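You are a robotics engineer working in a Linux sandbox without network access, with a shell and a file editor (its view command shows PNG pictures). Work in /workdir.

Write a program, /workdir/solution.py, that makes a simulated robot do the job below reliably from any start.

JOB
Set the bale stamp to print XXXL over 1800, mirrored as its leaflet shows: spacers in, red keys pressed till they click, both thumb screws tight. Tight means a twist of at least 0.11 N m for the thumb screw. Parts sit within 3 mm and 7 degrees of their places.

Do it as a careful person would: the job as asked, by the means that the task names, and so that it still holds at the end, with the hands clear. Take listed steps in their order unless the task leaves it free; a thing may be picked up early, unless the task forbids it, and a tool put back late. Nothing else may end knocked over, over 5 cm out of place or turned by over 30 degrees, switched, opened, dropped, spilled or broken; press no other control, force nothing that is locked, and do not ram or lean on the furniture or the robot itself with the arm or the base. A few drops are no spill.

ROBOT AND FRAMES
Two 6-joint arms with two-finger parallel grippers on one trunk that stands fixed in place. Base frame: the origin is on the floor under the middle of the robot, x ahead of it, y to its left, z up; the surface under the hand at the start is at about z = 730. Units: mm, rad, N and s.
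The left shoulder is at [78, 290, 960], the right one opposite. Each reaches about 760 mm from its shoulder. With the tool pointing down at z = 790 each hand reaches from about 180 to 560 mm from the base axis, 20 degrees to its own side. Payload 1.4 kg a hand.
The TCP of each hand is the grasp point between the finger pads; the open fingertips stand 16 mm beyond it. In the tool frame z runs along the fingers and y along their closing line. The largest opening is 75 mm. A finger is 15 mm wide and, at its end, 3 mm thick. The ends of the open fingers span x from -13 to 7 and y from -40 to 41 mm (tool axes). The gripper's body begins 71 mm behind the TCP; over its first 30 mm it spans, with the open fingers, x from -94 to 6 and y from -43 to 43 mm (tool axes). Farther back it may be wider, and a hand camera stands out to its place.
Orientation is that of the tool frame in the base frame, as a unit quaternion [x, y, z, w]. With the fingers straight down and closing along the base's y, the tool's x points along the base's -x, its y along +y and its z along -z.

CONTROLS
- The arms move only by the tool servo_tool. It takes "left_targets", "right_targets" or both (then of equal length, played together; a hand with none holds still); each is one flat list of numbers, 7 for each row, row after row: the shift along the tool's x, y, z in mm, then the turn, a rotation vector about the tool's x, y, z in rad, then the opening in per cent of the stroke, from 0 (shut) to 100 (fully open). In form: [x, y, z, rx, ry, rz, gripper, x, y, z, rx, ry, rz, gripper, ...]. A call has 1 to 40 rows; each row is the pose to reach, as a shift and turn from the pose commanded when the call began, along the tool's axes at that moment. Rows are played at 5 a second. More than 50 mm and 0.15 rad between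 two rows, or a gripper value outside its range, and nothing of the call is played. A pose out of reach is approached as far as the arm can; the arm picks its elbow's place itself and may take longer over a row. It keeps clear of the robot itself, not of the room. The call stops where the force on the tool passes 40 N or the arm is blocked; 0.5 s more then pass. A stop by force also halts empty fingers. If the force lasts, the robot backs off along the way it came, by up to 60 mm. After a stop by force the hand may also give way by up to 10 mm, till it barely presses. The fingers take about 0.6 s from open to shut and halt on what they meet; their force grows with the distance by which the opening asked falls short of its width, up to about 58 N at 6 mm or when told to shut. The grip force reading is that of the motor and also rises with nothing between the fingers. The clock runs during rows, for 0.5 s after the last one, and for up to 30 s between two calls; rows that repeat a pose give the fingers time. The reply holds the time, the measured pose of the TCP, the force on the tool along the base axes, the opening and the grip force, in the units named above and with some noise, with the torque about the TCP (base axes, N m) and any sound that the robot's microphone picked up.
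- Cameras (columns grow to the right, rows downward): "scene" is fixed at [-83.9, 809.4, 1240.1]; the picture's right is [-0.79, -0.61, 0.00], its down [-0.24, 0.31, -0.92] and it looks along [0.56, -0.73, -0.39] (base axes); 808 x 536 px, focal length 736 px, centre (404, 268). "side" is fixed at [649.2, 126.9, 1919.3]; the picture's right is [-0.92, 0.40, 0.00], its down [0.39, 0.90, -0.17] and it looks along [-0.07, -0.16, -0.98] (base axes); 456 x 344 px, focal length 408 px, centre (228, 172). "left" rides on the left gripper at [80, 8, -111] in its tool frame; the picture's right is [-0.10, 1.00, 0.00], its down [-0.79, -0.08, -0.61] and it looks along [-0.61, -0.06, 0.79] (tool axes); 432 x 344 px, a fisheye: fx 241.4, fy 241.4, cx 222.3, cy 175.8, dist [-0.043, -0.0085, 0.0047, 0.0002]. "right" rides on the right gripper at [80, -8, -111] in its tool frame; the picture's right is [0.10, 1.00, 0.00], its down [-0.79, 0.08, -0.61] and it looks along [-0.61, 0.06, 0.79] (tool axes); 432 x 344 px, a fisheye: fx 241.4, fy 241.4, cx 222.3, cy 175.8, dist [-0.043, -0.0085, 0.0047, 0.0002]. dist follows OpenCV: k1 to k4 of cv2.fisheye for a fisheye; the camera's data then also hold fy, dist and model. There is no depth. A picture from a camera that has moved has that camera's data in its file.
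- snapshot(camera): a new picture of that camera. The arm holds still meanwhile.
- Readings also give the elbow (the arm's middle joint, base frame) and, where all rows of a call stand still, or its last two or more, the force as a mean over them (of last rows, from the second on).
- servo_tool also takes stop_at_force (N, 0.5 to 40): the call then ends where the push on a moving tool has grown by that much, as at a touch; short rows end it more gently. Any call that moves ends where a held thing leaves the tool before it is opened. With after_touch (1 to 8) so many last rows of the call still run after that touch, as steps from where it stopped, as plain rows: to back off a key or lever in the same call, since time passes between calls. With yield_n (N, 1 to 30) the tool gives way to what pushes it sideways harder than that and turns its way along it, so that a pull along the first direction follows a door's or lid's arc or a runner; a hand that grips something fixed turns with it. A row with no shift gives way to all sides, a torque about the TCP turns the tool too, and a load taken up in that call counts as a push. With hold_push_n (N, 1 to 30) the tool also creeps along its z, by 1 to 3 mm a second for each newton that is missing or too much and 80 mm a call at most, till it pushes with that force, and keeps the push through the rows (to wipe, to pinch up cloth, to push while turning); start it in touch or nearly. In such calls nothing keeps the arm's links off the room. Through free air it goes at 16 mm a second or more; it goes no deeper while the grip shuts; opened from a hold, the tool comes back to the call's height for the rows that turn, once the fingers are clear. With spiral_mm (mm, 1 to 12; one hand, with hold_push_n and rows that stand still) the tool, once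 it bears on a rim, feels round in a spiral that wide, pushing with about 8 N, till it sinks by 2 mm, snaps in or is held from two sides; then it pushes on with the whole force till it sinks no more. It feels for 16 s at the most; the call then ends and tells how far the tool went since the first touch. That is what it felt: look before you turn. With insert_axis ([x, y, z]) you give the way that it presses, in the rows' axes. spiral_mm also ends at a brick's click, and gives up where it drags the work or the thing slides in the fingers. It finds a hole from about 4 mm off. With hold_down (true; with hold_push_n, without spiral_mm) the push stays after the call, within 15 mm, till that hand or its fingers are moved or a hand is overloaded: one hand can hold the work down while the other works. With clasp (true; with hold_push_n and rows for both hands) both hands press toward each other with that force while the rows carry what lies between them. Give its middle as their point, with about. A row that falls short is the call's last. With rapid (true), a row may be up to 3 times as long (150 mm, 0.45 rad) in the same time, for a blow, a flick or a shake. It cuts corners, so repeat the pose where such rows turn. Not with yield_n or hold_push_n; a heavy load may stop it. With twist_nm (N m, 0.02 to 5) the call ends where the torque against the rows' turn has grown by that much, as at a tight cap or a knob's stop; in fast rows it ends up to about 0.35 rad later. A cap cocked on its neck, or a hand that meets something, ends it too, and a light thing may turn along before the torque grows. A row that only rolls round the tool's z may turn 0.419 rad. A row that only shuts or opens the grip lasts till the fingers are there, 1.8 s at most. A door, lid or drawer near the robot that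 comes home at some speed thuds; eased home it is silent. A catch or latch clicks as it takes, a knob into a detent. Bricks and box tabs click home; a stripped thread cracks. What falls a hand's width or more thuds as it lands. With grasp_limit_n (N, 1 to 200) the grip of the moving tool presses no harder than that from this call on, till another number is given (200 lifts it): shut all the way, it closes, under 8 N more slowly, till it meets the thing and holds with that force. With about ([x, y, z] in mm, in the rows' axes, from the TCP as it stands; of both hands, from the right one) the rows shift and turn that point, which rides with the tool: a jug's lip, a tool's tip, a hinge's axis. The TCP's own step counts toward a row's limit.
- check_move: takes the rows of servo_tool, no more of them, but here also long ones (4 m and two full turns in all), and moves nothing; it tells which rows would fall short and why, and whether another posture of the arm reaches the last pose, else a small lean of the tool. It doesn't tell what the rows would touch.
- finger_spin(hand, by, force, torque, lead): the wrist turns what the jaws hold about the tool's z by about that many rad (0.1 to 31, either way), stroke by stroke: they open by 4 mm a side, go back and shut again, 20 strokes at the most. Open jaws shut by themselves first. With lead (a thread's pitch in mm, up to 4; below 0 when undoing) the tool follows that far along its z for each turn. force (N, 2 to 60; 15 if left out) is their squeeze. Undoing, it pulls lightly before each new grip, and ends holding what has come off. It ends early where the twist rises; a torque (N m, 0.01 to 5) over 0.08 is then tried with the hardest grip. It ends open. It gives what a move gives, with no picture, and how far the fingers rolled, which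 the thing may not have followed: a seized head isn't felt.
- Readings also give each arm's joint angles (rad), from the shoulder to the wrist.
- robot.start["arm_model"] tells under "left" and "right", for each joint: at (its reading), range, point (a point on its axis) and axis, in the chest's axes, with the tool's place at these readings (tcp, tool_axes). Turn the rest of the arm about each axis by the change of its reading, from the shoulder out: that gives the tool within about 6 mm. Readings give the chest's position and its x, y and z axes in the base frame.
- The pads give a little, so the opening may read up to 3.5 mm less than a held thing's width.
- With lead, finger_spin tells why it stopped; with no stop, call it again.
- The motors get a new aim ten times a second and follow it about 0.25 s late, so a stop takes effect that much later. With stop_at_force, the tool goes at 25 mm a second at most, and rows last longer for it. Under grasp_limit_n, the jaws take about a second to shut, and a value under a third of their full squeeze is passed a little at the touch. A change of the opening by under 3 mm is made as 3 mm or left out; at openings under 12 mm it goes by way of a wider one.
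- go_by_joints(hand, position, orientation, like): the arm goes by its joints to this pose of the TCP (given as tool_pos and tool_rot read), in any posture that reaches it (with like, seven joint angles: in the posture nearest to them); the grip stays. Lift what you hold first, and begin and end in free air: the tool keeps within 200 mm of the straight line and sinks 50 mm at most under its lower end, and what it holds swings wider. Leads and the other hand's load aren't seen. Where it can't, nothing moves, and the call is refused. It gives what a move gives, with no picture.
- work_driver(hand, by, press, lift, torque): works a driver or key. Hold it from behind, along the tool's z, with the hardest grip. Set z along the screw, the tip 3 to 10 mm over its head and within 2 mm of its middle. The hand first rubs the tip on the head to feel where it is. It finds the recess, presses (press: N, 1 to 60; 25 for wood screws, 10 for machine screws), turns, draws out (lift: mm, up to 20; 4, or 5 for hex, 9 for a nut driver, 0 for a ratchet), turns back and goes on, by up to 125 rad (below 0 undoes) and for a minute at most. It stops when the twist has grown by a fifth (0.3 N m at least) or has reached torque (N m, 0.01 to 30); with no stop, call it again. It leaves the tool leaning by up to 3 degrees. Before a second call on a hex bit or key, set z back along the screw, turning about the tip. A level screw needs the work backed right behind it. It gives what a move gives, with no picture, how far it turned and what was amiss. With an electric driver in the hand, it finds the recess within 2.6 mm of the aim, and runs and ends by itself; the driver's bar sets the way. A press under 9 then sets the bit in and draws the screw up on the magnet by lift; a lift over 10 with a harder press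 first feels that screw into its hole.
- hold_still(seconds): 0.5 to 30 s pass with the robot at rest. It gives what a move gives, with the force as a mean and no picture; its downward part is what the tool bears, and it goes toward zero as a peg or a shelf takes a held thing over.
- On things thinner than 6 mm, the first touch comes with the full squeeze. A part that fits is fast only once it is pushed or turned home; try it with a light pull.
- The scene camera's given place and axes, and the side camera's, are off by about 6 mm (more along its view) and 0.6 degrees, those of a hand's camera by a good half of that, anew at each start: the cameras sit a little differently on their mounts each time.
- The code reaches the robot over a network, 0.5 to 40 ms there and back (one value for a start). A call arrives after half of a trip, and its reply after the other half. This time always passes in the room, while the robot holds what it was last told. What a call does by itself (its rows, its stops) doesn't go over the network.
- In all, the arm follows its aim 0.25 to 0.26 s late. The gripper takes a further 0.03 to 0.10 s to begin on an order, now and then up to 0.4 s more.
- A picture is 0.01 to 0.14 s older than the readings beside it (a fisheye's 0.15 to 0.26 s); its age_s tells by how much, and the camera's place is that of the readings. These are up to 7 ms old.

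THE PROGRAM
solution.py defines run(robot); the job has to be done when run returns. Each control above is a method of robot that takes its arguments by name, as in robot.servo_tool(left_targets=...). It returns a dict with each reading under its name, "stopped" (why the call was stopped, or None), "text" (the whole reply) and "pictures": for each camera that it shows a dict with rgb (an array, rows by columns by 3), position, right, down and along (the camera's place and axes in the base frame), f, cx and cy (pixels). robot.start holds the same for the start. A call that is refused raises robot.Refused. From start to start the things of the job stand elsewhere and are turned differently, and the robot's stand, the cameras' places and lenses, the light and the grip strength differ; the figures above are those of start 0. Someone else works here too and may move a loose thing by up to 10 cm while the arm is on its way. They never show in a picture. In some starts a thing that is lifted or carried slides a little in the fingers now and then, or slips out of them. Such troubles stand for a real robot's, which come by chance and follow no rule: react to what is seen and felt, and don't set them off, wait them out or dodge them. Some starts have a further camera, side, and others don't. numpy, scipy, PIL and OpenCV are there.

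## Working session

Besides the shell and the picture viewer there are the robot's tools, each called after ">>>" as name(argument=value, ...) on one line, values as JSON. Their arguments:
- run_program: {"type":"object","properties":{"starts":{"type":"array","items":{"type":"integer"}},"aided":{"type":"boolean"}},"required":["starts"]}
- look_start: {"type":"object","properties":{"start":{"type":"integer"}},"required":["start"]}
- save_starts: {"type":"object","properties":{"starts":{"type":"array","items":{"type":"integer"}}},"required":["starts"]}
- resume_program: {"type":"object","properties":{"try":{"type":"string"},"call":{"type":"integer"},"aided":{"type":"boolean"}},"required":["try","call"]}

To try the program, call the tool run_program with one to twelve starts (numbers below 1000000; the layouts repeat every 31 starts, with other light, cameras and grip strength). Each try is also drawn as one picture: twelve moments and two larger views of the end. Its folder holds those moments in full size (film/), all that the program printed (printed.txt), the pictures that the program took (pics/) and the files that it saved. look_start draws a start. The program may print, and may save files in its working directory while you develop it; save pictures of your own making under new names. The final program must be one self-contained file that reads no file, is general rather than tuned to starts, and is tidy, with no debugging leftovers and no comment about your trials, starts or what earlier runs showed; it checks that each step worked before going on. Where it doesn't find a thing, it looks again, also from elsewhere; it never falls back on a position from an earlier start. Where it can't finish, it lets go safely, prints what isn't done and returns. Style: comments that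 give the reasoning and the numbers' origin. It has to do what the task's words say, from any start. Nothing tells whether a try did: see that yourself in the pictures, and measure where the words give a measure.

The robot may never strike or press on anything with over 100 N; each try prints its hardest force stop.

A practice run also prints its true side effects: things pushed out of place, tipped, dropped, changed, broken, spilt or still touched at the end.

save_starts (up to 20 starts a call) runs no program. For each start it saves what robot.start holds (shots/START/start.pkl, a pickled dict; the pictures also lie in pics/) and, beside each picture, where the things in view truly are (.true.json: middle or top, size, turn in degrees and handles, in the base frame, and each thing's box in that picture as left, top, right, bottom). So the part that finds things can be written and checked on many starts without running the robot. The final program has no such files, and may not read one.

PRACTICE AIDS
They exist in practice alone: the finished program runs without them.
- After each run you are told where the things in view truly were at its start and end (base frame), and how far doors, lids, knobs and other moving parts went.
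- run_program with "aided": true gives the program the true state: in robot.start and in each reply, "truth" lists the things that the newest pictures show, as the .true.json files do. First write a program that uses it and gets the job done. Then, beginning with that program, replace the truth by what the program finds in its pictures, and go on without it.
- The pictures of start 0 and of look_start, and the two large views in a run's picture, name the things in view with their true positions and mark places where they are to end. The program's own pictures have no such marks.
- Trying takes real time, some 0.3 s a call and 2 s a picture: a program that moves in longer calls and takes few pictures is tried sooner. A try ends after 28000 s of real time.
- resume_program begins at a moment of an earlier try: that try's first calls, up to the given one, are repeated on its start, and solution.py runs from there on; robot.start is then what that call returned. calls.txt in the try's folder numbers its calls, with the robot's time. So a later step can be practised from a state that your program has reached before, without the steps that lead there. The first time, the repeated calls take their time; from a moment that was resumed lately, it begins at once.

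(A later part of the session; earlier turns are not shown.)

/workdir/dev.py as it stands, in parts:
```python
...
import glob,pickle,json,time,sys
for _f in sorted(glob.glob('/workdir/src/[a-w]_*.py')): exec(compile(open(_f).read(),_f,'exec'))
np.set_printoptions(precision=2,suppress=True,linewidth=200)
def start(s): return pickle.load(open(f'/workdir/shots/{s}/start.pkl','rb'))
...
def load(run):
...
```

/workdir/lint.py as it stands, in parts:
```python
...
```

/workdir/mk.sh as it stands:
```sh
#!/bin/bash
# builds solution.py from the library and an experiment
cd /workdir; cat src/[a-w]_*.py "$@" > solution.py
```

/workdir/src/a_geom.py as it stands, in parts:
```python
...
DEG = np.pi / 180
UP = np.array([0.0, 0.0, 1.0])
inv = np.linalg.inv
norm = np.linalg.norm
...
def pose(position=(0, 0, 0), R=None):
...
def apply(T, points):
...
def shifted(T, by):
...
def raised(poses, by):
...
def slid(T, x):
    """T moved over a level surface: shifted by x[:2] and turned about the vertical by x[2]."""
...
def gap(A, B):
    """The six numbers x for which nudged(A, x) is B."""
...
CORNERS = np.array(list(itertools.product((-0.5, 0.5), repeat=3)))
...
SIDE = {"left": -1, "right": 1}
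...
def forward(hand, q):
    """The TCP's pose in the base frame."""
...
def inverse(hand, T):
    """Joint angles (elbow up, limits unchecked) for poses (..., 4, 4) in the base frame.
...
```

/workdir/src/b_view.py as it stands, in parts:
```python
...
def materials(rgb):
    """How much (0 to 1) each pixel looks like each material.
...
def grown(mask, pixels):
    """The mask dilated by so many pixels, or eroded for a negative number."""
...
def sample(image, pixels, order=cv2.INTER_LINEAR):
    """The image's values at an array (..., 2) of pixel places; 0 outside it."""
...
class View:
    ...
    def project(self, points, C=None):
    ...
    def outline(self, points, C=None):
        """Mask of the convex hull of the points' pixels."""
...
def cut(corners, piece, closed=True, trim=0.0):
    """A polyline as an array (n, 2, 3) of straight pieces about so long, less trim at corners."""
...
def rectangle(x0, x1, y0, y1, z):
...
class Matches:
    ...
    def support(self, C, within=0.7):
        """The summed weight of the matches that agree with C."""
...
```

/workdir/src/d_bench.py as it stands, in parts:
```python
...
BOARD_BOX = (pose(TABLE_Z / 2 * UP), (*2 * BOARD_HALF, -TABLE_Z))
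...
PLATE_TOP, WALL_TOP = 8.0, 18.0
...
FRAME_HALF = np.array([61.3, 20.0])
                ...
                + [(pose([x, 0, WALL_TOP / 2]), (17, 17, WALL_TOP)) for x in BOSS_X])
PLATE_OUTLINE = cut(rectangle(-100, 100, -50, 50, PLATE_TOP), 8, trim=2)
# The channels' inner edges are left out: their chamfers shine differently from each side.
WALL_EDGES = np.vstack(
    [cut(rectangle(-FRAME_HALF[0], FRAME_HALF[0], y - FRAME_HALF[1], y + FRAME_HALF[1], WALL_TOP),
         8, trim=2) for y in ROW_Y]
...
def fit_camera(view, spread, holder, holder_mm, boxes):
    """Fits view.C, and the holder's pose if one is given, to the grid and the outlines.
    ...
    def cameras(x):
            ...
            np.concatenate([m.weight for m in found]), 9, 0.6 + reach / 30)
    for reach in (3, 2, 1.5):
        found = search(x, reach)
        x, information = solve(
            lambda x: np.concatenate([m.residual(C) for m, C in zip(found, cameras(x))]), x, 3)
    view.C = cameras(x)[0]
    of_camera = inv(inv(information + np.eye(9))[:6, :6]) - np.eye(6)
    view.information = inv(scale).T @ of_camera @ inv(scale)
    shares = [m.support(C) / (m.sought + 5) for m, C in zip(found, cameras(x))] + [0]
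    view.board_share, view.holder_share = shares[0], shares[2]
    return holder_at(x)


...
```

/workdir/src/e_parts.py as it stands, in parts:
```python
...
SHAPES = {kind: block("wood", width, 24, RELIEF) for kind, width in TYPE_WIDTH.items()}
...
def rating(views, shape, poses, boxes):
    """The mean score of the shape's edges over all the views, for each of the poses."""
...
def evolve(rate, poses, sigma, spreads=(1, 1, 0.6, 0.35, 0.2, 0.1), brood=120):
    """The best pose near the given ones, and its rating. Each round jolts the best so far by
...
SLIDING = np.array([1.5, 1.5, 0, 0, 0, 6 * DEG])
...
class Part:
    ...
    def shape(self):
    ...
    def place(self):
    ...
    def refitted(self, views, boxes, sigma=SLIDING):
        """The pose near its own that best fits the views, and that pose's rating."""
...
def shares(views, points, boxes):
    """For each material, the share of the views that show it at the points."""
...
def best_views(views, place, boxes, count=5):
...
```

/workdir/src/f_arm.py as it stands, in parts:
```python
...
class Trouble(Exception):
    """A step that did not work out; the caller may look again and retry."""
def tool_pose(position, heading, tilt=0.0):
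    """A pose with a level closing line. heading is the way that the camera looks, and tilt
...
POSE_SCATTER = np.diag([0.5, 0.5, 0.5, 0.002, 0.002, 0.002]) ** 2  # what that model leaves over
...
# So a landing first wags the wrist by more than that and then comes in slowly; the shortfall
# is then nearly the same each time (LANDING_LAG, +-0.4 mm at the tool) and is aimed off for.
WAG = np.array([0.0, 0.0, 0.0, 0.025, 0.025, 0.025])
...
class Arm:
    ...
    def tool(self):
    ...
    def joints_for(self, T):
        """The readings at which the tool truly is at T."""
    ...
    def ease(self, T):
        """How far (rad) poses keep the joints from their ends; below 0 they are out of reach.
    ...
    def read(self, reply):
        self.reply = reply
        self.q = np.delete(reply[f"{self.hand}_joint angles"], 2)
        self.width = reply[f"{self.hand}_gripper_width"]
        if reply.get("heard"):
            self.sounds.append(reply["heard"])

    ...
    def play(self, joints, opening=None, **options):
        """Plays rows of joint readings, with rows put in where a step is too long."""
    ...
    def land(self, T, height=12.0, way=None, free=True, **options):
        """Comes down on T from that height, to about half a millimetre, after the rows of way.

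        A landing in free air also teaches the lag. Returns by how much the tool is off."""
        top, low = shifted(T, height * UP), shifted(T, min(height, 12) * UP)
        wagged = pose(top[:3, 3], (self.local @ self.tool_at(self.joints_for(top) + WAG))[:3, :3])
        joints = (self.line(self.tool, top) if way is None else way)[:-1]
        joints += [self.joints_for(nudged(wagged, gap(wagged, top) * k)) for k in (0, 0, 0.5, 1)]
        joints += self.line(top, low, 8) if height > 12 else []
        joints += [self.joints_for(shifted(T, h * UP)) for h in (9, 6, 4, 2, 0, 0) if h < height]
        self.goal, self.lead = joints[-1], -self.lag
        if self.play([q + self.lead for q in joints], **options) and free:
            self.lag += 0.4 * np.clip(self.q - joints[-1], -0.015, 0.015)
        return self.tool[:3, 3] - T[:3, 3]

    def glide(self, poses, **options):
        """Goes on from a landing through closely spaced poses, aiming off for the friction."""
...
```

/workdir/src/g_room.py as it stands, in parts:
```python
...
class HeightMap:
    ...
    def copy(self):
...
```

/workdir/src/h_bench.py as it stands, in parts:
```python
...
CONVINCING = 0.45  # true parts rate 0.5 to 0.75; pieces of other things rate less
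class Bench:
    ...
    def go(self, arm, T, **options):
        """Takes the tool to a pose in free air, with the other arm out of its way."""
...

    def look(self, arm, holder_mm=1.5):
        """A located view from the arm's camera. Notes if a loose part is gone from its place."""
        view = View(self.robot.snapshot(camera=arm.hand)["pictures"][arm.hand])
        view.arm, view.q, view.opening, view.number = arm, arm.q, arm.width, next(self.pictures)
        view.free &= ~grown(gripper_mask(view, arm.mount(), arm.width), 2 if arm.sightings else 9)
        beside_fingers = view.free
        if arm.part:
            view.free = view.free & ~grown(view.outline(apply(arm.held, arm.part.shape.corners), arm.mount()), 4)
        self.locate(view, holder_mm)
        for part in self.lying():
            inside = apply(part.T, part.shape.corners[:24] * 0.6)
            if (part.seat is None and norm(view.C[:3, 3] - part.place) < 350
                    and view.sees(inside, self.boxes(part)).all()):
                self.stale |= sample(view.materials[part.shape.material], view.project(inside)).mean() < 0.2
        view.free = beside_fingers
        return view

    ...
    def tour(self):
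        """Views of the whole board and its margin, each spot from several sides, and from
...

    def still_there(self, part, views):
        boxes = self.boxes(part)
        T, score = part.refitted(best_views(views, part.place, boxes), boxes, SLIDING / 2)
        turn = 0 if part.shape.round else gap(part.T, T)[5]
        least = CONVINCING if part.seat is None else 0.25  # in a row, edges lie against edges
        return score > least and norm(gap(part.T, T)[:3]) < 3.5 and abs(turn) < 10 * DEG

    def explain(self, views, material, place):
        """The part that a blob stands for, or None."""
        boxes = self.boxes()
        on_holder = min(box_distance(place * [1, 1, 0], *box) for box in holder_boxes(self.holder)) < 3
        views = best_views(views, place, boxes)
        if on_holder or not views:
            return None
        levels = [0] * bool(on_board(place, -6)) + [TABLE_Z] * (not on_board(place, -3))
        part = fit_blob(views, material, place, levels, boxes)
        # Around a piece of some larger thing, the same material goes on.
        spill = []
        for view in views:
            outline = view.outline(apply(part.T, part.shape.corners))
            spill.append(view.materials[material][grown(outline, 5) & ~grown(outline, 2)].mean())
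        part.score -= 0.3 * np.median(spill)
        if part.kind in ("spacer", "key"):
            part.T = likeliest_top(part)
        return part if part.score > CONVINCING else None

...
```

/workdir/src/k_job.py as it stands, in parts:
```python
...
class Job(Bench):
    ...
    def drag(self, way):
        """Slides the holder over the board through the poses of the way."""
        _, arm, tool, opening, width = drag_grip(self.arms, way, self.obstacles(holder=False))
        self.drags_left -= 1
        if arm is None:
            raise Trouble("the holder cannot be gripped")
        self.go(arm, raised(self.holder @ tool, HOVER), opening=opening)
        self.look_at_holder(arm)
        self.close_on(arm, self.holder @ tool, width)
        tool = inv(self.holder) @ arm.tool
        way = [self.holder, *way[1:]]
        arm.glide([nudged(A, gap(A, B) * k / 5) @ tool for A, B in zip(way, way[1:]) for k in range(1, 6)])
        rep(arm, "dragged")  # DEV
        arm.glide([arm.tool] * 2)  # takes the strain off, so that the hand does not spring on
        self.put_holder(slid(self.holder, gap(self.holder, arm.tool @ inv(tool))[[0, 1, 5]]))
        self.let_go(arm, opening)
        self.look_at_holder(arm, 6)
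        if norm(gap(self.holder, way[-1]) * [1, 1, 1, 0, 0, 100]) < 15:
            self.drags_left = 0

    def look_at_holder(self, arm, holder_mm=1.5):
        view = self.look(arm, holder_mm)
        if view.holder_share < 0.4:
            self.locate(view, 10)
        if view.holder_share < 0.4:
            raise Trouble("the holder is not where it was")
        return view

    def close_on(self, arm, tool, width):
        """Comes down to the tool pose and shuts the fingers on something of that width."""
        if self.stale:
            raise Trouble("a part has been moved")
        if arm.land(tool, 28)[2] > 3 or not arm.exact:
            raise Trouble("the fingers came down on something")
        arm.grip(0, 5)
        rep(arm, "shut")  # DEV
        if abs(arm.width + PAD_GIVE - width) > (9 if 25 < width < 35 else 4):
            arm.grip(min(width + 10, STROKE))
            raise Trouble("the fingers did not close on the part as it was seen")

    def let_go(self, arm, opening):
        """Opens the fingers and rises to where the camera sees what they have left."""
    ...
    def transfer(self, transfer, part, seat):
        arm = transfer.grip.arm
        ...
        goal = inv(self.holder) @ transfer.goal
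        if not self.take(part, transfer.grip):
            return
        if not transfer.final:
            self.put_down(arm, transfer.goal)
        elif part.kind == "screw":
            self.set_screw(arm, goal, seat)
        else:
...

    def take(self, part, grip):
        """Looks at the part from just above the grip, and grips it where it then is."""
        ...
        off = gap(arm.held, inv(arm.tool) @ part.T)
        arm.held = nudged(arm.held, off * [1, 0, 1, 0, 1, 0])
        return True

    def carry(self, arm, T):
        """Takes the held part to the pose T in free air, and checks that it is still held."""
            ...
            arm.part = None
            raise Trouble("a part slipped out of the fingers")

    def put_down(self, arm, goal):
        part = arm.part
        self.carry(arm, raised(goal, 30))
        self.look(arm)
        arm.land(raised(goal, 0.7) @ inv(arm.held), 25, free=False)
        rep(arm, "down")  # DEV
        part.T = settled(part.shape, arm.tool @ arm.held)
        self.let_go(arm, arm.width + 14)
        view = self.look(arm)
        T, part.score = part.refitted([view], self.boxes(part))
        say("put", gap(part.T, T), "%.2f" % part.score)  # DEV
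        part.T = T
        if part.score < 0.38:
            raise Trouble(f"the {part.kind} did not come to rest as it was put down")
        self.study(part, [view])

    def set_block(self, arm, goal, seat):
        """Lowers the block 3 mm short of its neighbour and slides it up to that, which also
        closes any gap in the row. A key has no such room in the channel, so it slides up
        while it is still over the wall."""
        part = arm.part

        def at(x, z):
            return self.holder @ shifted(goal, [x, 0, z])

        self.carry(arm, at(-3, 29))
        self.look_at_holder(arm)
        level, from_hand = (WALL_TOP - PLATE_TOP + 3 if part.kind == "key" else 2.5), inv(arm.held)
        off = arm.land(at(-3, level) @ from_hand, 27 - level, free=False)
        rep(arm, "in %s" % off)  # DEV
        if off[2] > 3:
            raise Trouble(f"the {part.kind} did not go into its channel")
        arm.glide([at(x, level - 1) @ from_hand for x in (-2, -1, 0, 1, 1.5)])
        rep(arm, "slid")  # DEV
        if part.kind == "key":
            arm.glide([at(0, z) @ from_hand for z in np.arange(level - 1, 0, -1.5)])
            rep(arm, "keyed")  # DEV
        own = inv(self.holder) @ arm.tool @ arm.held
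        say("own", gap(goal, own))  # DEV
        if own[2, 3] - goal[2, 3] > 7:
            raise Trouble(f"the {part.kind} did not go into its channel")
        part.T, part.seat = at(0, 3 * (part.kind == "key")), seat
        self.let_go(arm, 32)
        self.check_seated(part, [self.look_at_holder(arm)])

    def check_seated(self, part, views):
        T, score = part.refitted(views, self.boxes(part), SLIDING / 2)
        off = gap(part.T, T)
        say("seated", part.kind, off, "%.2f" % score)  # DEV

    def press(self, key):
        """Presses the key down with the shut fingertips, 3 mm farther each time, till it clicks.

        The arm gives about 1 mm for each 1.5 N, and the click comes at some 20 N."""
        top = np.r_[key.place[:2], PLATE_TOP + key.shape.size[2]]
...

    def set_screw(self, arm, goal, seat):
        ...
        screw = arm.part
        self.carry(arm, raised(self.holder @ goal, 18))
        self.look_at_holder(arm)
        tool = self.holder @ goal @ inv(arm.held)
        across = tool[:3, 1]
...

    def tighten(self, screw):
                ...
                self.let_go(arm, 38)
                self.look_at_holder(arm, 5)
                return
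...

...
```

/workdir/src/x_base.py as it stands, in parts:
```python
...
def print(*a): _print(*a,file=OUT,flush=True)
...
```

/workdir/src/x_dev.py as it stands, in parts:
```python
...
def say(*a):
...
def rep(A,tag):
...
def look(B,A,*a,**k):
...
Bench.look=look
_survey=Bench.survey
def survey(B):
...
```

View /workdir/v/a.png

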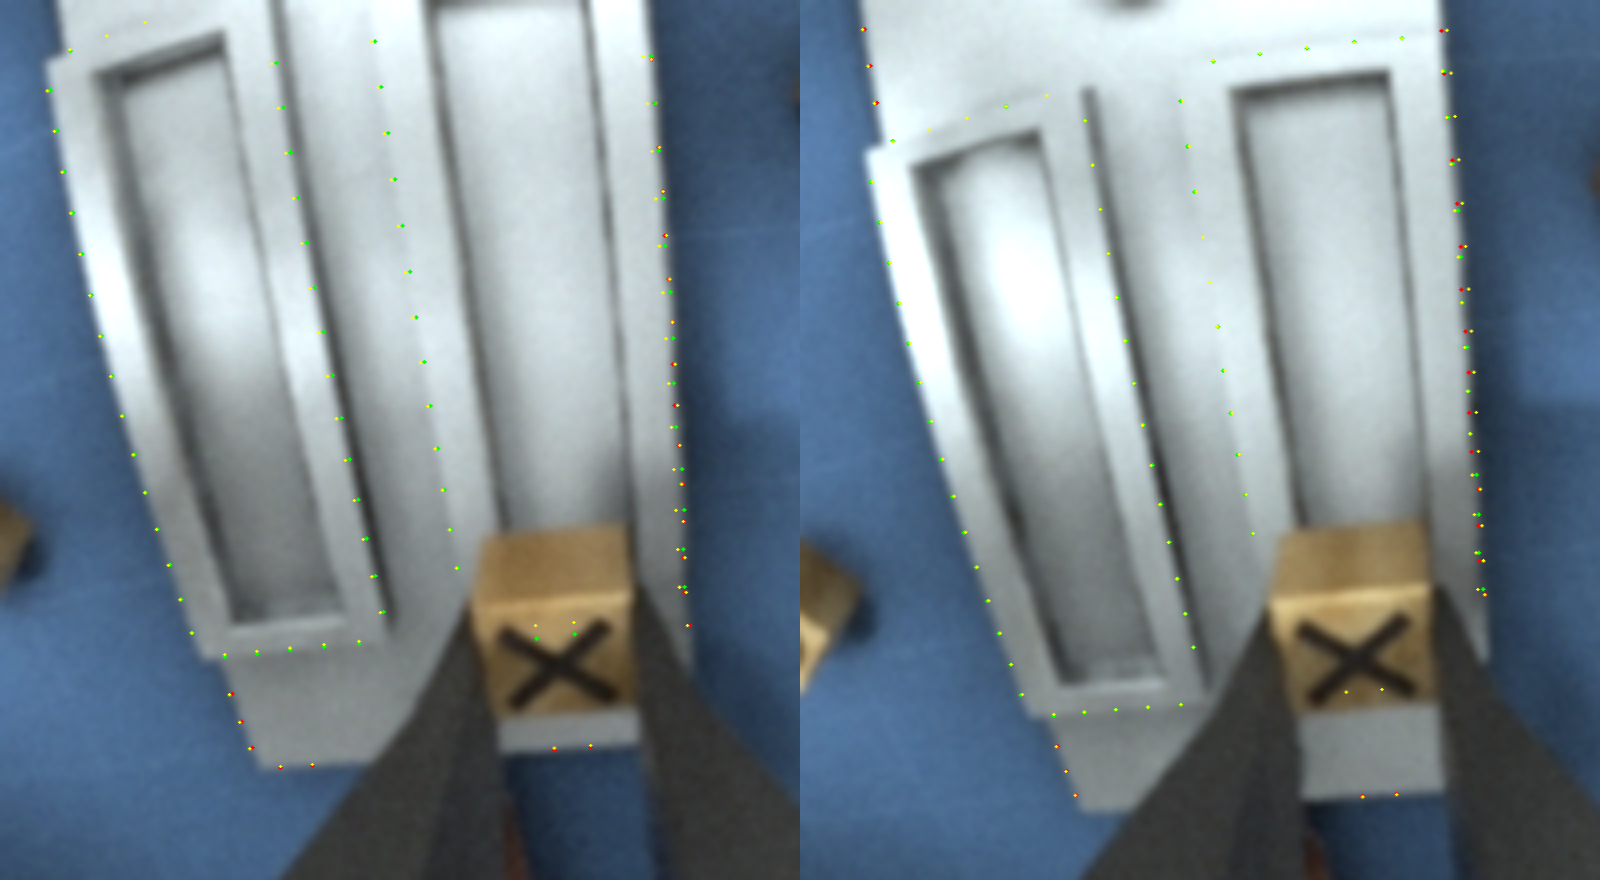

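```bash
cd /workdir && cat > t1.py <<'E'
from dev import *
d=[]
for s in range(20):
    st=start(s)
    for h in SIDE:
        q=np.delete(st[h+'_joint angles'],2);d.append(forward(h,q)[:3,3]-st[h+'_tool_pos'])
print(np.mean(d,0),np.std(d,0),st['left_tool_pos'],st['left_joint angles'],st['pictures']['left']['position'],st['pictures']['left']['right'])
print(st.keys())
E
python t1.py; head -30 runs/014_start20/calls.txt | cut -c1-150
python - <<'E'
import re
def sub(p,a,b):
    s=open(p).read();assert a in s,(p,a);open(p,'w').write(s.replace(a,b,1))
sub('src/d_bench.py','''PLATE_OUTLINE = cut(rectangle(-100, 100, -50, 50, PLATE_TOP), 8, trim=2)
''','''PLATE_OUTLINE = cut(rectangle(-100, 100, -50, 50, PLATE_TOP), 8, trim=2)
# Beside the channels the plate is only a shaded ledge, whose edge does not show truly.
PLATE_OUTLINE = PLATE_OUTLINE[np.abs(PLATE_OUTLINE[:, :, 0]).min(1) > FRAME_HALF[0]]
''')
sub('src/d_bench.py','''    shares = [m.support(C) / (m.sought + 5) for m, C in zip(found, cameras(x))] + [0]
    view.board_share, view.holder_share = shares[0], shares[2]
''','''    support, sought = np.array([(m.support(C), m.sought) for m, C in zip(found, cameras(x))]).T
    view.board_share = support[0] / (sought[0] + 5)
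    view.holder_share = support[2:].sum() / (sought[2:].sum() + 10)
''')
E
cat > t2.py <<'E'
from dev import *
rng=np.random.default_rng(0)
for r in (12,30,2,20):
    V=[v for v in load(f'014_start{r}') if v.l['tag'] in('set_block','drag')][:12];a=[];b=[];e=[]
    for v in V:
        H=v.l['H'];C=v.C.copy();boxes=[BOARD_BOX]+[(T,SHAPES[k].size) for k,T,_ in v.l['parts']]
        if v.l['held']: v.free&=~grown(v.outline(apply(v.l['held'][1],SHAPES[v.l['held'][0]].corners),v.l['mount']),4)
        H1=fit_camera(v,POSE_SCATTER*3,H,1.5,boxes);a.append(v.holder_share);e.append(gap(H,H1)[:2])
        v.C=C;H2=fit_camera(v,POSE_SCATTER*3,slid(H,[0,0,0])@pose([12,0,0]),1.5,boxes);b.append(v.holder_share*(norm(gap(H1,H2))>2))
    print(r,np.array(a),np.array(b),np.std(e,0))
E
python t2.py
```

```text
[ 0.07 -0.06  0.03] [0.22 0.21 0.23] [302.1, 257.3, 983.1] [0.154, 0.058, 0.0, 1.752, 1.323, 1.578, 0.145] [ 220.9  265.5 1092.6] [0.11 0.99 0.01]
dict_keys(['stopped', 'text', 'time_s', 'left_tool_pos', 'left_tool_rot', 'left_contact_force', 'left_ft_torque', 'left_gripper_width', 'left_finger_force', 'left_joint angles', 'left_elbow', 'right_tool_pos', 'right_tool_rot', 'right_contact_force', 'right_ft_torque', 'right_gripper_width', 'right_finger_force', 'right_joint angles', 'right_elbow', 'chest position', 'chest axes', 'pictures', 'arm_model'])
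1 2.0 s go_by_joints
2 4.3 s servo_tool
3 5.0 s go_by_joints
4 11.3 s servo_tool
5 11.4 s snapshot
6 16.5 s servo_tool
7 16.5 s snapshot
8 22.0 s servo_tool
9 22.0 s snapshot
10 28.3 s servo_tool
11 28.3 s snapshot
12 35.1 s servo_tool
13 35.1 s snapshot
14 40.3 s servo_tool
15 40.3 s snapshot
16 44.5 s servo_tool
17 49.3 s servo_tool
18 49.3 s snapshot
19 54.0 s servo_tool
20 54.1 s snapshot
21 59.6 s servo_tool
22 59.6 s snapshot
23 65.9 s servo_tool
24 65.9 s snapshot
25 72.6 s servo_tool
26 72.6 s snapshot
27 77.8 s servo_tool
28 77.8 s snapshot
29 100.0 s servo_tool
30 106.5 s servo_tool
12 [0.7  0.69 0.69 0.69 0.69 0.63 0.64 0.72 0.66 0.63] [0.6  0.6  0.59 0.58 0.54 0.55 0.5  0.33 0.55 0.55] [0.3  0.46]
30 [0.79 0.8  0.84 0.81 0.79 0.82 0.72 0.68 0.73 0.74 0.81 0.75] [0.56 0.58 0.4  0.4  0.42 0.46 0.41 0.37 0.6  0.6  0.33 0.31] [0.04 0.07]
2 [0.82 0.85 0.72 0.63 0.82 0.82 0.73 0.8  0.66] [0.64 0.63 0.35 0.25 0.38 0.45 0.53 0.56 0.6 ] [0.08 0.09]
20 [0.79 0.79 0.71 0.63 0.67 0.62 0.64 0.62 0.64 0.6 ] [0.46 0.41 0.32 0.54 0.52 0.51 0.52 0.5  0.53 0.51] [0.05 0.07]
```

```bash
cd /workdir && cat > ed.py <<'E'
def sub(p,a,b,n=1):
    p='/workdir/src/'+p+'.py';s=open(p).read();assert a in s,(p,a);assert n!=1 or s.count(a)==1,(p,a,s.count(a));open(p,'w').write(s.replace(a,b))
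def between(p,a,b,new):
    """replaces from the start of a up to (not including) b"""
    p='/workdir/src/'+p+'.py';s=open(p).read();i=s.index(a);j=s.index(b,i+1) if b else len(s);open(p,'w').write(s[:i]+new+s[j:])
E
python - <<'E'
from ed import *
sub('f_arm','''        self.q = np.delete(reply[f"{self.hand}_joint angles"], 2)
''','''        # The joint angles are the finer reading of the tool's turn, its position of its place.
        turn = forward(self.hand, np.delete(reply[f"{self.hand}_joint angles"], 2))[:3, :3]
        self.q = inverse(self.hand, pose(reply[f"{self.hand}_tool_pos"], turn))
''')
sub('x_dev','_survey=','''_land=Arm.land
def land(A,T,height=12.0,way=None,free=True,**k):
    off=_land(A,T,height,way,free,**k);tag=[f.name for f in traceback.extract_stack()[:-1] if f.name!='go'][-1]
    say('    land',A.hand[0],tag,'h%.0f'%height,'off',off.round(1),'lag',(1e3*(A.q-A.goal-A.lead)).round().astype(int),'dq/dz',(100*(A.goal-A.joints_for(raised(T,10)))).round(1));return off
Arm.land=land
_survey=''')
E
cat > src/x7.py <<'E'

def _run(robot):
    B=Job(robot);B.tour();rng=np.random.default_rng(1)
    for A in B.arms[::-1]:
        n=0
        while n<5:
            T=tool_pose([SIDE[A.hand]*rng.uniform(-50,280),rng.uniform(-120,120),70],rng.uniform(0,6.28),rng.choice([-12,0,0,12,25])*DEG)
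            if min(A.ease(T),A.ease(raised(T,55)))<0.02: continue
            n+=1;say('pose',A.joints_for(T))
            B.go(A,raised(T,40));A.land(T,28);A.land(T,28);A.land(T,12);A.land(T,12);A.land(T,6)
            for k in (1,2,3):
                g=A.joints_for(raised(T,-4*k));A.play([A.joints_for(raised(T,-4*k+2))+A.lead,g+A.lead,g+A.lead]);say('    down',(A.tool[:3,3]-T[:3,3]+4*k*UP).round(1),(1e3*(A.q-g-A.lead)).round().astype(int))
            A.read(robot.hold_still(seconds=1.5));say('    wait',(A.tool[:3,3]-T[:3,3]+4*k*UP).round(1),(1e3*(A.q-g-A.lead)).round().astype(int))
E
./mk.sh src/x_dev.py src/x7.py
```

```text
(no output)
```

>>> run_program(starts=[20,2], aided=true)

```text
start 20: the program ran to its end; ended at 324 s after 129 calls; force stops 0; side effects: none; picture: runs/015_start20/film.png
truly, at the start (base frame, mm): letter x type middle [468.0, 236.0, 752.0], turned 111.0 degrees; letter x type middle [536.0, 162.0, 752.0], turned 3.0 degrees; letter x type middle [470.0, 89.0, 752.0], turned -32.0 degrees; letter l type middle [260.0, 149.0, 742.0], turned -179.0 degrees; spacer block middle [351.0, -40.0, 750.0], turned -90.0 degrees; figure one type middle [329.0, 268.0, 752.0], turned -115.0 degrees; figure eight type middle [297.0, -247.0, 752.0], turned 62.0 degrees; figure nought type middle [552.0, 90.0, 752.0], turned 143.0 degrees; figure nought type middle [366.0, 168.0, 752.0], turned -121.0 degrees; spacer block middle [572.0, -242.0, 750.0], turned 95.0 degrees; locking key middle [592.0, -299.0, 751.0], turned -129.0 degrees; locking key middle [363.0, -175.0, 751.0], turned -77.0 degrees; thumb screw middle [420.0, -286.0, 751.0], turned -161.0 degrees; thumb screw middle [590.0, -179.0, 751.0], turned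 -90.0 degrees; blue work board middle [435.0, -50.0, 742.0], turned -90.0 degrees; stamp type holder middle [495.0, -89.0, 749.0], turned -90.0 degrees
truly, at the end (base frame, mm): letter x type middle [468.0, 236.0, 752.0], turned 111.0 degrees; letter x type middle [536.0, 162.0, 752.0], turned 3.0 degrees; letter x type middle [470.0, 89.0, 752.0], turned -32.0 degrees; letter l type middle [260.0, 149.0, 742.0], turned -179.0 degrees; spacer block middle [306.0, -99.0, 750.0], turned -44.0 degrees; figure one type middle [329.0, 268.0, 752.0], turned -115.0 degrees; figure eight type middle [297.0, -247.0, 752.0], turned 62.0 degrees; figure nought type middle [552.0, 90.0, 752.0], turned 143.0 degrees; figure nought type middle [366.0, 168.0, 752.0], turned -120.0 degrees; spacer block middle [572.0, -242.0, 750.0], turned 95.0 degrees; locking key middle [592.0, -299.0, 751.0], turned -129.0 degrees; locking key middle [363.0, -175.0, 751.0], turned -77.0 degrees; thumb screw middle [420.0, -286.0, 751.0], turned -161.0 degrees; thumb screw middle [590.0, -179.0, 751.0], turned -90.0 degrees; letter m type middle [385.0, 14.0, 752.0], turned -95.0 degrees; blue work board middle [435.0, -50.0, 742.0], turned -90.0 degrees
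137 6

start 2: the program ran to its end; ended at 337 s after 131 calls; force stops 0; side effects: none; picture: runs/015_start2/film.png
truly, at the start (base frame, mm): letter x type middle [375.0, 49.0, 752.0], turned 154.0 degrees; letter x type middle [431.0, 110.0, 752.0], turned 59.0 degrees; letter x type middle [361.0, -4.0, 752.0], turned -51.0 degrees; letter l type middle [321.0, -63.0, 752.0], turned 124.0 degrees; spacer block middle [441.0, 49.0, 750.0], turned -40.0 degrees; figure one type middle [538.0, 270.0, 752.0], turned -111.0 degrees; figure eight type middle [519.0, 343.0, 752.0], turned 75.0 degrees; figure nought type middle [324.0, 379.0, 752.0], turned -67.0 degrees; figure nought type middle [400.0, 398.0, 752.0], turned 168.0 degrees; spacer block middle [426.0, -191.0, 750.0], turned 84.0 degrees; locking key middle [534.0, -102.0, 751.0], turned -90.0 degrees; locking key middle [340.0, -127.0, 751.0], turned -34.0 degrees; thumb screw middle [647.0, -10.0, 751.0], turned -67.0 degrees; thumb screw middle [513.0, -183.0, 751.0], turned -134.0 degrees; figure seven type middle [370.0, 226.0, 752.0], turned -85.0 degrees; letter m type middle [435.0, 164.0, 752.0], turned -95.0 degrees
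truly, at the end (base frame, mm): letter x type middle [375.0, 49.0, 752.0], turned 154.0 degrees; letter x type middle [431.0, 110.0, 752.0], turned 59.0 degrees; letter x type middle [361.0, -4.0, 752.0], turned -51.0 degrees; letter l type middle [321.0, -63.0, 752.0], turned 124.0 degrees; spacer block middle [441.0, 49.0, 750.0], turned -40.0 degrees; figure one type middle [538.0, 270.0, 752.0], turned -111.0 degrees; figure eight type middle [519.0, 343.0, 752.0], turned 75.0 degrees; figure nought type middle [324.0, 379.0, 752.0], turned -67.0 degrees; figure nought type middle [400.0, 398.0, 752.0], turned 168.0 degrees; spacer block middle [426.0, -191.0, 750.0], turned 84.0 degrees; locking key middle [534.0, -102.0, 751.0], turned -90.0 degrees; locking key middle [340.0, -127.0, 751.0], turned -34.0 degrees; thumb screw middle [647.0, -10.0, 751.0], turned -67.0 degrees; thumb screw middle [513.0, -183.0, 751.0], turned -134.0 degrees; letter m type middle [435.0, 164.0, 752.0], turned -95.0 degrees; blue work board middle [485.0, 100.0, 742.0], turned -90.0 degrees
141 6
```

```bash
cd /workdir && grep -v tour runs/015_start20/out.txt | sed 's/_run //; s/  */ /g' | head -77
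```

```text
pose [0.33 0.91 1.19 0.8 1.97 0.92]
 land r h12 off [ 0.1 -1. -0.9] lag [ 2 2 -3 13 8 9] dq/dz [ 0. 0.8 2.6 -3.4 0. 0. ]
 land r h28 off [0.7 1.3 1.1] lag [-1 -1 -4 8 7 5] dq/dz [ 0. 1.3 1.7 -3. 0. 0. ]
 land r h28 off [0.8 0.4 1.6] lag [-2 -6 1 6 5 3] dq/dz [ 0. 1.3 1.7 -3. 0. 0. ]
 land r h12 off [ 0.1 -1.1 0.3] lag [ 1 -7 6 6 9 8] dq/dz [ 0. 1.3 1.7 -3. 0. 0. ]
 land r h12 off [-0.2 1. 0.8] lag [ 1 0 -9 14 10 7] dq/dz [ 0. 1.3 1.7 -3. 0. 0. ]
 land r h6 off [-0.3 0.3 -1.1] lag [ 1 5 -13 18 9 5] dq/dz [ 0. 1.3 1.7 -3. 0. 0. ]
 down [-0.3 0.7 1.2] [ 1 -1 -11 16 9 3]
 down [-1. 0.7 2.2] [ 2 -1 -15 21 10 4]
 down [-0.5 0.5 1.3] [ 1 -1 -12 18 9 3]
 wait [-0.5 0.5 1.1] [ 1 0 -12 18 9 3]
pose [0.48 0.8 1.38 1.11 2.02 1.88]
 land r h12 off [-0.3 -0.3 -1. ] lag [ 0 -2 0 5 6 6] dq/dz [ 0. 1. 2.3 -3.3 -0. 0. ]
 land r h28 off [ 0. -0.9 1.1] lag [ 0 -9 6 5 4 4] dq/dz [ 0. 1.5 1.6 -3. -0. 0. ]
 land r h28 off [-1. -0.1 0.7] lag [ 3 -11 9 -2 6 6] dq/dz [ 0. 1.5 1.6 -3. -0. 0. ]
 land r h12 off [-0. 1.2 -0.3] lag [ 1 -3 -1 4 8 10] dq/dz [ 0. 1.5 1.6 -3. -0. 0. ]
 land r h12 off [ 0.9 1.1 -0. ] lag [ 0 0 -6 10 11 9] dq/dz [ 0. 1.5 1.6 -3. -0. 0. ]
 land r h6 off [-0.3 -0.2 -1.6] lag [ 1 5 -8 11 8 8] dq/dz [ 0. 1.5 1.6 -3. -0. 0. ]
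 down [-0.1 -0.1 0.6] [ 1 -1 -8 14 8 7]
 down [0.1 0.2 0.6] [ 0 -2 -7 12 8 8]
 down [-0.2 -0.9 0.8] [ 2 -3 -5 15 8 8]
 wait [-0.3 -0.8 0.6] [ 2 -3 -4 13 8 8]
pose [0.42 0.78 1.43 0.94 1.6 1.12]
 land r h12 off [0.3 0.2 0.2] lag [ 0 -1 -4 8 8 8] dq/dz [ 0. 1.1 2.2 -3.3 -0. 0. ]
 land r h28 off [-0.8 1.1 0.1] lag [ 1 4 -13 12 6 7] dq/dz [ 0. 1.6 1.5 -3.1 -0. 0. ]
 land r h28 off [-0.2 -0.8 1. ] lag [ 3 -6 1 5 10 7] dq/dz [ 0. 1.6 1.5 -3.1 -0. 0. ]
 land r h12 off [-0.2 0.2 0.7] lag [ 2 -3 -4 8 8 6] dq/dz [ 0. 1.6 1.5 -3.1 -0. 0. ]
 land r h12 off [ 0.9 -0.6 -0.6] lag [ 0 -4 3 3 7 5] dq/dz [ 0. 1.6 1.5 -3.1 -0. 0. ]
 land r h6 off [ 0.7 -0.1 -1.9] lag [ 0 2 -2 5 8 5] dq/dz [ 0. 1.6 1.5 -3.1 -0. 0. ]
 down [-0.3 0.6 0.7] [ 1 -2 -6 8 8 5]
 down [-0.2 0.2 -0. ] [ 1 -4 0 3 8 6]
 down [ 0.1 -1. -0.7] [ 2 -3 2 4 8 5]
 wait [-0. -0.9 -0.8] [ 2 -2 1 4 8 5]
pose [ 0.17 0.45 2.02 0.25 1.61 -0.02]
 land r h12 off [-0.7 -0.2 1.5] lag [ 1 -2 -7 15 6 7] dq/dz [ 0. 1.8 1.9 -3.8 0. 0. ]
 land r h28 off [ 1. -1.8 0.4] lag [-1 -5 -1 16 7 6] dq/dz [ 0. 2.3 1.4 -3.7 0. 0. ]
 land r h28 off [-0.6 0.4 -0.1] lag [ 2 -1 -5 13 8 6] dq/dz [ 0. 2.3 1.4 -3.7 0. 0. ]
 land r h12 off [-0.7 -0.3 -0.8] lag [ 2 -3 2 4 5 6] dq/dz [ 0. 2.3 1.4 -3.7 0. 0. ]
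 land r h12 off [0.7 0.2 1. ] lag [ 1 -3 -6 16 11 10] dq/dz [ 0. 2.3 1.4 -3.7 0. 0. ]
 land r h6 off [-0. 0.6 0.4] lag [ 1 -3 -4 11 9 5] dq/dz [ 0. 2.3 1.4 -3.7 0. 0. ]
 down [ 0.3 -0. -0.5] [ 1 -3 1 5 9 7]
 down [-0.1 -0.3 -0.5] [ 2 -3 -1 9 9 6]
 down [-0.8 -1.2 0.1] [ 4 -8 4 6 9 6]
 wait [-0.6 -1.2 0. ] [ 3 -7 4 7 9 5]
pose [ 0.39 0.74 1.56 0.78 1.8 -1.93]
 land r h12 off [ 0.1 -0.4 -0.5] lag [ 0 -4 0 9 5 8] dq/dz [ 0. 1.4 1.9 -3.3 0. 0. ]
 land r h28 off [-0.3 0.6 0.3] lag [ 0 -1 -9 15 4 7] dq/dz [ 0. 1.8 1.2 -3. 0. 0. ]
 land r h28 off [ 0.7 -0.2 -0.3] lag [-1 -3 -3 12 7 5] dq/dz [ 0. 1.8 1.2 -3. 0. 0. ]
 land r h12 off [-0.2 0.2 0.6] lag [ 1 -3 -5 13 8 7] dq/dz [ 0. 1.8 1.2 -3. 0. 0. ]
 land r h12 off [-0.7 -0.3 0.5] lag [ 2 -6 -2 11 6 9] dq/dz [ 0. 1.8 1.2 -3. 0. 0. ]
 land r h6 off [ 0.2 -0. -0.5] lag [ 1 0 -8 16 8 8] dq/dz [ 0. 1.8 1.2 -3. 0. 0. ]
 down [0.3 1.2 0.8] [ -1 -1 -12 18 8 6]
 down [0.7 0.7 1. ] [-1 -5 -5 13 8 5]
 down [-0.2 0.9 -0.6] [ 1 1 -9 14 8 6]
 wait [-0.1 0.8 -0.8] [ 1 1 -9 13 8 6]
pose [ 0.54 0.73 1.58 1.04 1.67 -0.6 ]
 land l h12 off [0.1 0. 1.6] lag [ 2 -9 5 1 8 10] dq/dz [ 0. 1.4 1.9 -3.3 -0. 0. ]
 land l h28 off [-0.2 0.2 1.8] lag [-1 -6 -4 12 3 7] dq/dz [ 0. 1.8 1.2 -3.1 -0. 0. ]
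 land l h28 off [0.2 0.8 0.1] lag [ 1 -1 -6 10 8 9] dq/dz [ 0. 1.8 1.2 -3.1 -0. 0. ]
 land l h12 off [ 0. -0.6 0.7] lag [ 2 -9 4 5 6 9] dq/dz [ 0. 1.8 1.2 -3.1 -0. 0. ]
 land l h12 off [ 1. 0.7 -0. ] lag [ 2 0 -9 12 6 10] dq/dz [ 0. 1.8 1.2 -3.1 -0. 0. ]
 land l h6 off [-0.1 -1.1 -0.8] lag [ 3 -3 0 7 6 12] dq/dz [ 0. 1.8 1.2 -3.1 -0. 0. ]
 down [-0. 0. 0.4] [ 1 -6 -1 7 6 10]
 down [ 0.3 -0.1 0.2] [ 2 -4 -4 9 6 10]
 down [ 0.1 -0.2 -0.7] [ 2 -1 -5 9 6 10]
 wait [ 0. -0.1 -1.1] [ 2 0 -5 8 6 10]
pose [ 0.49 1.09 0.85 1.23 1.56 -1.4 ]
 land l h12 off [-0.7 0. -1. ] lag [ 0 -12 18 -7 4 8] dq/dz [ 0. -0.3 4.6 -4.3 -0. 0. ]
 land l h28 off [1. 0.6 0.7] lag [ 3 6 -23 20 6 11] dq/dz [ 0. 0.8 2.5 -3.3 -0. 0. ]
 land l h28 off [0.5 1. 1.2] lag [ 3 -7 3 1 8 10] dq/dz [ 0. 0.8 2.5 -3.3 -0. 0. ]
 land l h12 off [-0.6 -0.6 -1.6] lag [ 1 -6 10 -1 5 7] dq/dz [ 0. 0.8 2.5 -3.3 -0. 0. ]
 land l h12 off [-0.4 0.5 0.6] lag [ 1 -4 0 5 6 12] dq/dz [ 0. 0.8 2.5 -3.3 -0. 0. ]
 land l h6 off [-0. 0.4 -1.3] lag [ 1 9 -19 17 6 15] dq/dz [ 0. 0.8 2.5 -3.3 -0. 0. ]
 down [1. 0.3 0.8] [ 3 5 -18 18 6 15]
 down [ 0. -0. 0.3] [ 1 -4 1 4 6 13]
 down [0.6 1.1 1.5] [ 1 1 -14 13 6 13]
 wait [0.6 1. 1.3] [ 1 1 -12 12 6 13]
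```

```bash
cd /workdir && python - <<'E'
from ed import *
sub('f_arm','''        # The joint angles are the finer reading of the tool's turn, its position of its place.
        turn = forward(self.hand, np.delete(reply[f"{self.hand}_joint angles"], 2))[:3, :3]
        self.q = inverse(self.hand, pose(reply[f"{self.hand}_tool_pos"], turn))
''','''        self.q = np.delete(reply[f"{self.hand}_joint angles"], 2)
''')
sub('f_arm','self.lag += 0.4 *','self.lag += 0.15 *')
sub('f_arm','+-0.4 mm at','+-0.7 mm at')
sub('f_arm','to about half a millimetre','to about a millimetre')
sub('h_bench','''                self.stale |= sample(view.materials[part.shape.material], view.project(inside)).mean() < 0.2
''','''                own, bare = (sample(view.materials[name], view.project(inside)).mean()
                             for name in (part.shape.material, "bare"))
                self.stale |= own < 0.2 and bare > 0.6
                if own < 0.2: say("gone?", part.kind, part.place, own, bare)  # DEV
''')
sub('h_bench','def look(self, arm, holder_mm=1.5)','def look(self, arm, holder_mm=2.0)')
between('h_bench','    def still_there','    def explain','''    def still_there(self, part, views):
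        boxes = self.boxes(part)
        if part.seat is not None:
            top = apply(part.T, part.shape.size * (CORNERS * [0.6, 0.6, 0] + UP / 2))
            share, count = shares(views, top, boxes)
            say("still", part.kind, share[part.shape.material].mean(), count.mean())  # DEV
            return share[part.shape.material].mean() > 0.25 or count.mean() < 0.5
        T, score = part.refitted(best_views(views, part.place, boxes), boxes, SLIDING / 2)
        turn = 0 if part.shape.round else gap(part.T, T)[5]
        return score > CONVINCING and norm(gap(part.T, T)[:3]) < 3.5 and abs(turn) < 10 * DEG

''')
sub('k_job','def look_at_holder(self, arm, holder_mm=1.5)','def look_at_holder(self, arm, holder_mm=2.0)')
sub('k_job','arm.land(tool, 28)[2] > 3 or','arm.land(tool, 28, free=False)[2] > 4.5 or')
sub('k_job','''        if not self.take(part, transfer.grip):
            return
''','''        self.take(part, transfer.grip)
''')
sub('k_job','''[1, 0, 1, 0, 1, 0])
        return True
''','''[1, 0, 1, 0, 1, 0])
''')
sub('k_job','''            raise Trouble("a part slipped out of the fingers")
''','''            raise Trouble("a part slipped out of the fingers")
        view = self.look(arm)
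        self.find_in_hand(arm, view)
        return view

    @staticmethod
    def find_in_hand(arm, view):
        """Finds how the held part has slid between the pads. A picture tells little of a slide
        along the line of sight, so of equal fits the least slide is taken."""
        sigma = np.array([2, 0, 2, 0, 5 * DEG, 0])

        def rate(poses):
            slide = norm(poses[:, :3, 3] - arm.held[:3, 3], axis=1) + 12 * norm(poses[:, :3, :3] - arm.held[:3, :3], axis=(1, 2))
            return rating([view], arm.part.shape, arm.tool @ poses, []) - 0.012 * slide

        held, score = evolve(rate, arm.held[None], sigma)
        say("in hand", (gap(arm.held, held) * [1, 1, 1, 0, 1 / DEG, 0])[[0, 2, 4]], "%.2f %.2f" % (rate(arm.held[None])[0], score))  # DEV
        arm.held = held
''')
sub('k_job','''        self.carry(arm, raised(goal, 30))
        self.look(arm)
''','''        self.carry(arm, raised(goal, 30))
''')
between('k_job','    def set_block','    def press','''    def set_block(self, arm, goal, seat):
        """Lowers the block 6 mm short of its neighbour and slides it on to 4 mm beyond its
        place: the arm gives, and presses any gap in the row shut with a few newtons. A key
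        has no such room in the channel, so it slides while it is still over the wall."""
        part, depth = arm.part, WALL_TOP - PLATE_TOP

        def at(x, z):
            return self.holder @ shifted(goal, [x, 0, z]) @ inv(arm.held)

        def off():
            return gap(goal, inv(self.holder) @ arm.tool @ arm.held)[:3]

        for _ in range(4):
            self.check_holder(self.carry(arm, at(-6, 29) @ arm.held))
            level = depth + 4 if part.kind == "key" else 1.5
            arm.land(at(-6, level), 27 - level, free=False)
            rep(arm, "in %s" % off())  # DEV
            if off()[2] > level + 5:
                continue
            arm.glide([at(x, level) for x in (-4, -2, 0, 1.5, 3, 4)])
            rep(arm, "slid %s" % off())  # DEV
            arm.glide([at(2, z) for z in np.arange(level, -2.1, -1.75)])
            rep(arm, "down %s" % off())  # DEV
            if off()[2] < depth - 3:
                break
        else:
            raise Trouble(f"the {part.kind} did not go into its channel")
        arm.glide([at(off()[0], -1)])
        part.T, part.seat = self.holder @ raised(goal, 3 * (part.kind == "key")), seat
        self.let_go(arm, 32)
        self.check_seated(part, [self.check_holder(self.look(arm))])

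    def check_seated(self, part, views):
        T, score = part.refitted(views, self.boxes(part), SLIDING / 2)
        off = gap(inv(self.holder) @ part.T, inv(self.holder) @ T)
        say("seated", part.kind, off, "%.2f" % score, self.still_there(part, views))  # DEV

''')
between('k_job','    def look_at_holder','        if view.holder_share < 0.4','''    def check_holder(self, view):
''')
sub('k_job','self.look_at_holder(arm)','self.check_holder(self.look(arm))',0)
sub('k_job','self.look_at_holder(arm, 6)','self.check_holder(self.look(arm, 6))')
sub('k_job','self.look_at_holder(arm, 5)','self.check_holder(self.look(arm, 5))')
sub('k_job','''        self.carry(arm, raised(self.holder @ goal, 18))
        self.check_holder(self.look(arm))
''','''        self.check_holder(self.carry(arm, raised(self.holder @ goal, 18)))
''')
sub('x_dev',"""    say('    land',A.hand[0],tag,'h%.0f'%height,'off',off.round(1),'lag',(1e3*(A.q-A.goal-A.lead)).round().astype(int),'dq/dz',(100*(A.goal-A.joints_for(raised(T,10)))).round(1));return off""",
"""    if norm(off)>3: say('    land',A.hand[0],tag,'h%.0f'%height,'off',off.round(1),'lag',(1e3*(A.q-A.goal-A.lead)).round().astype(int),A.reply[A.hand+'_contact_force'],A.q)
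    return off""")
E
./mk.sh src/x_dev.py; python lint.py
```

```text
unused NEEDED
unused SH
unused TUMBLING
unused on_level
unused yaw_of
```

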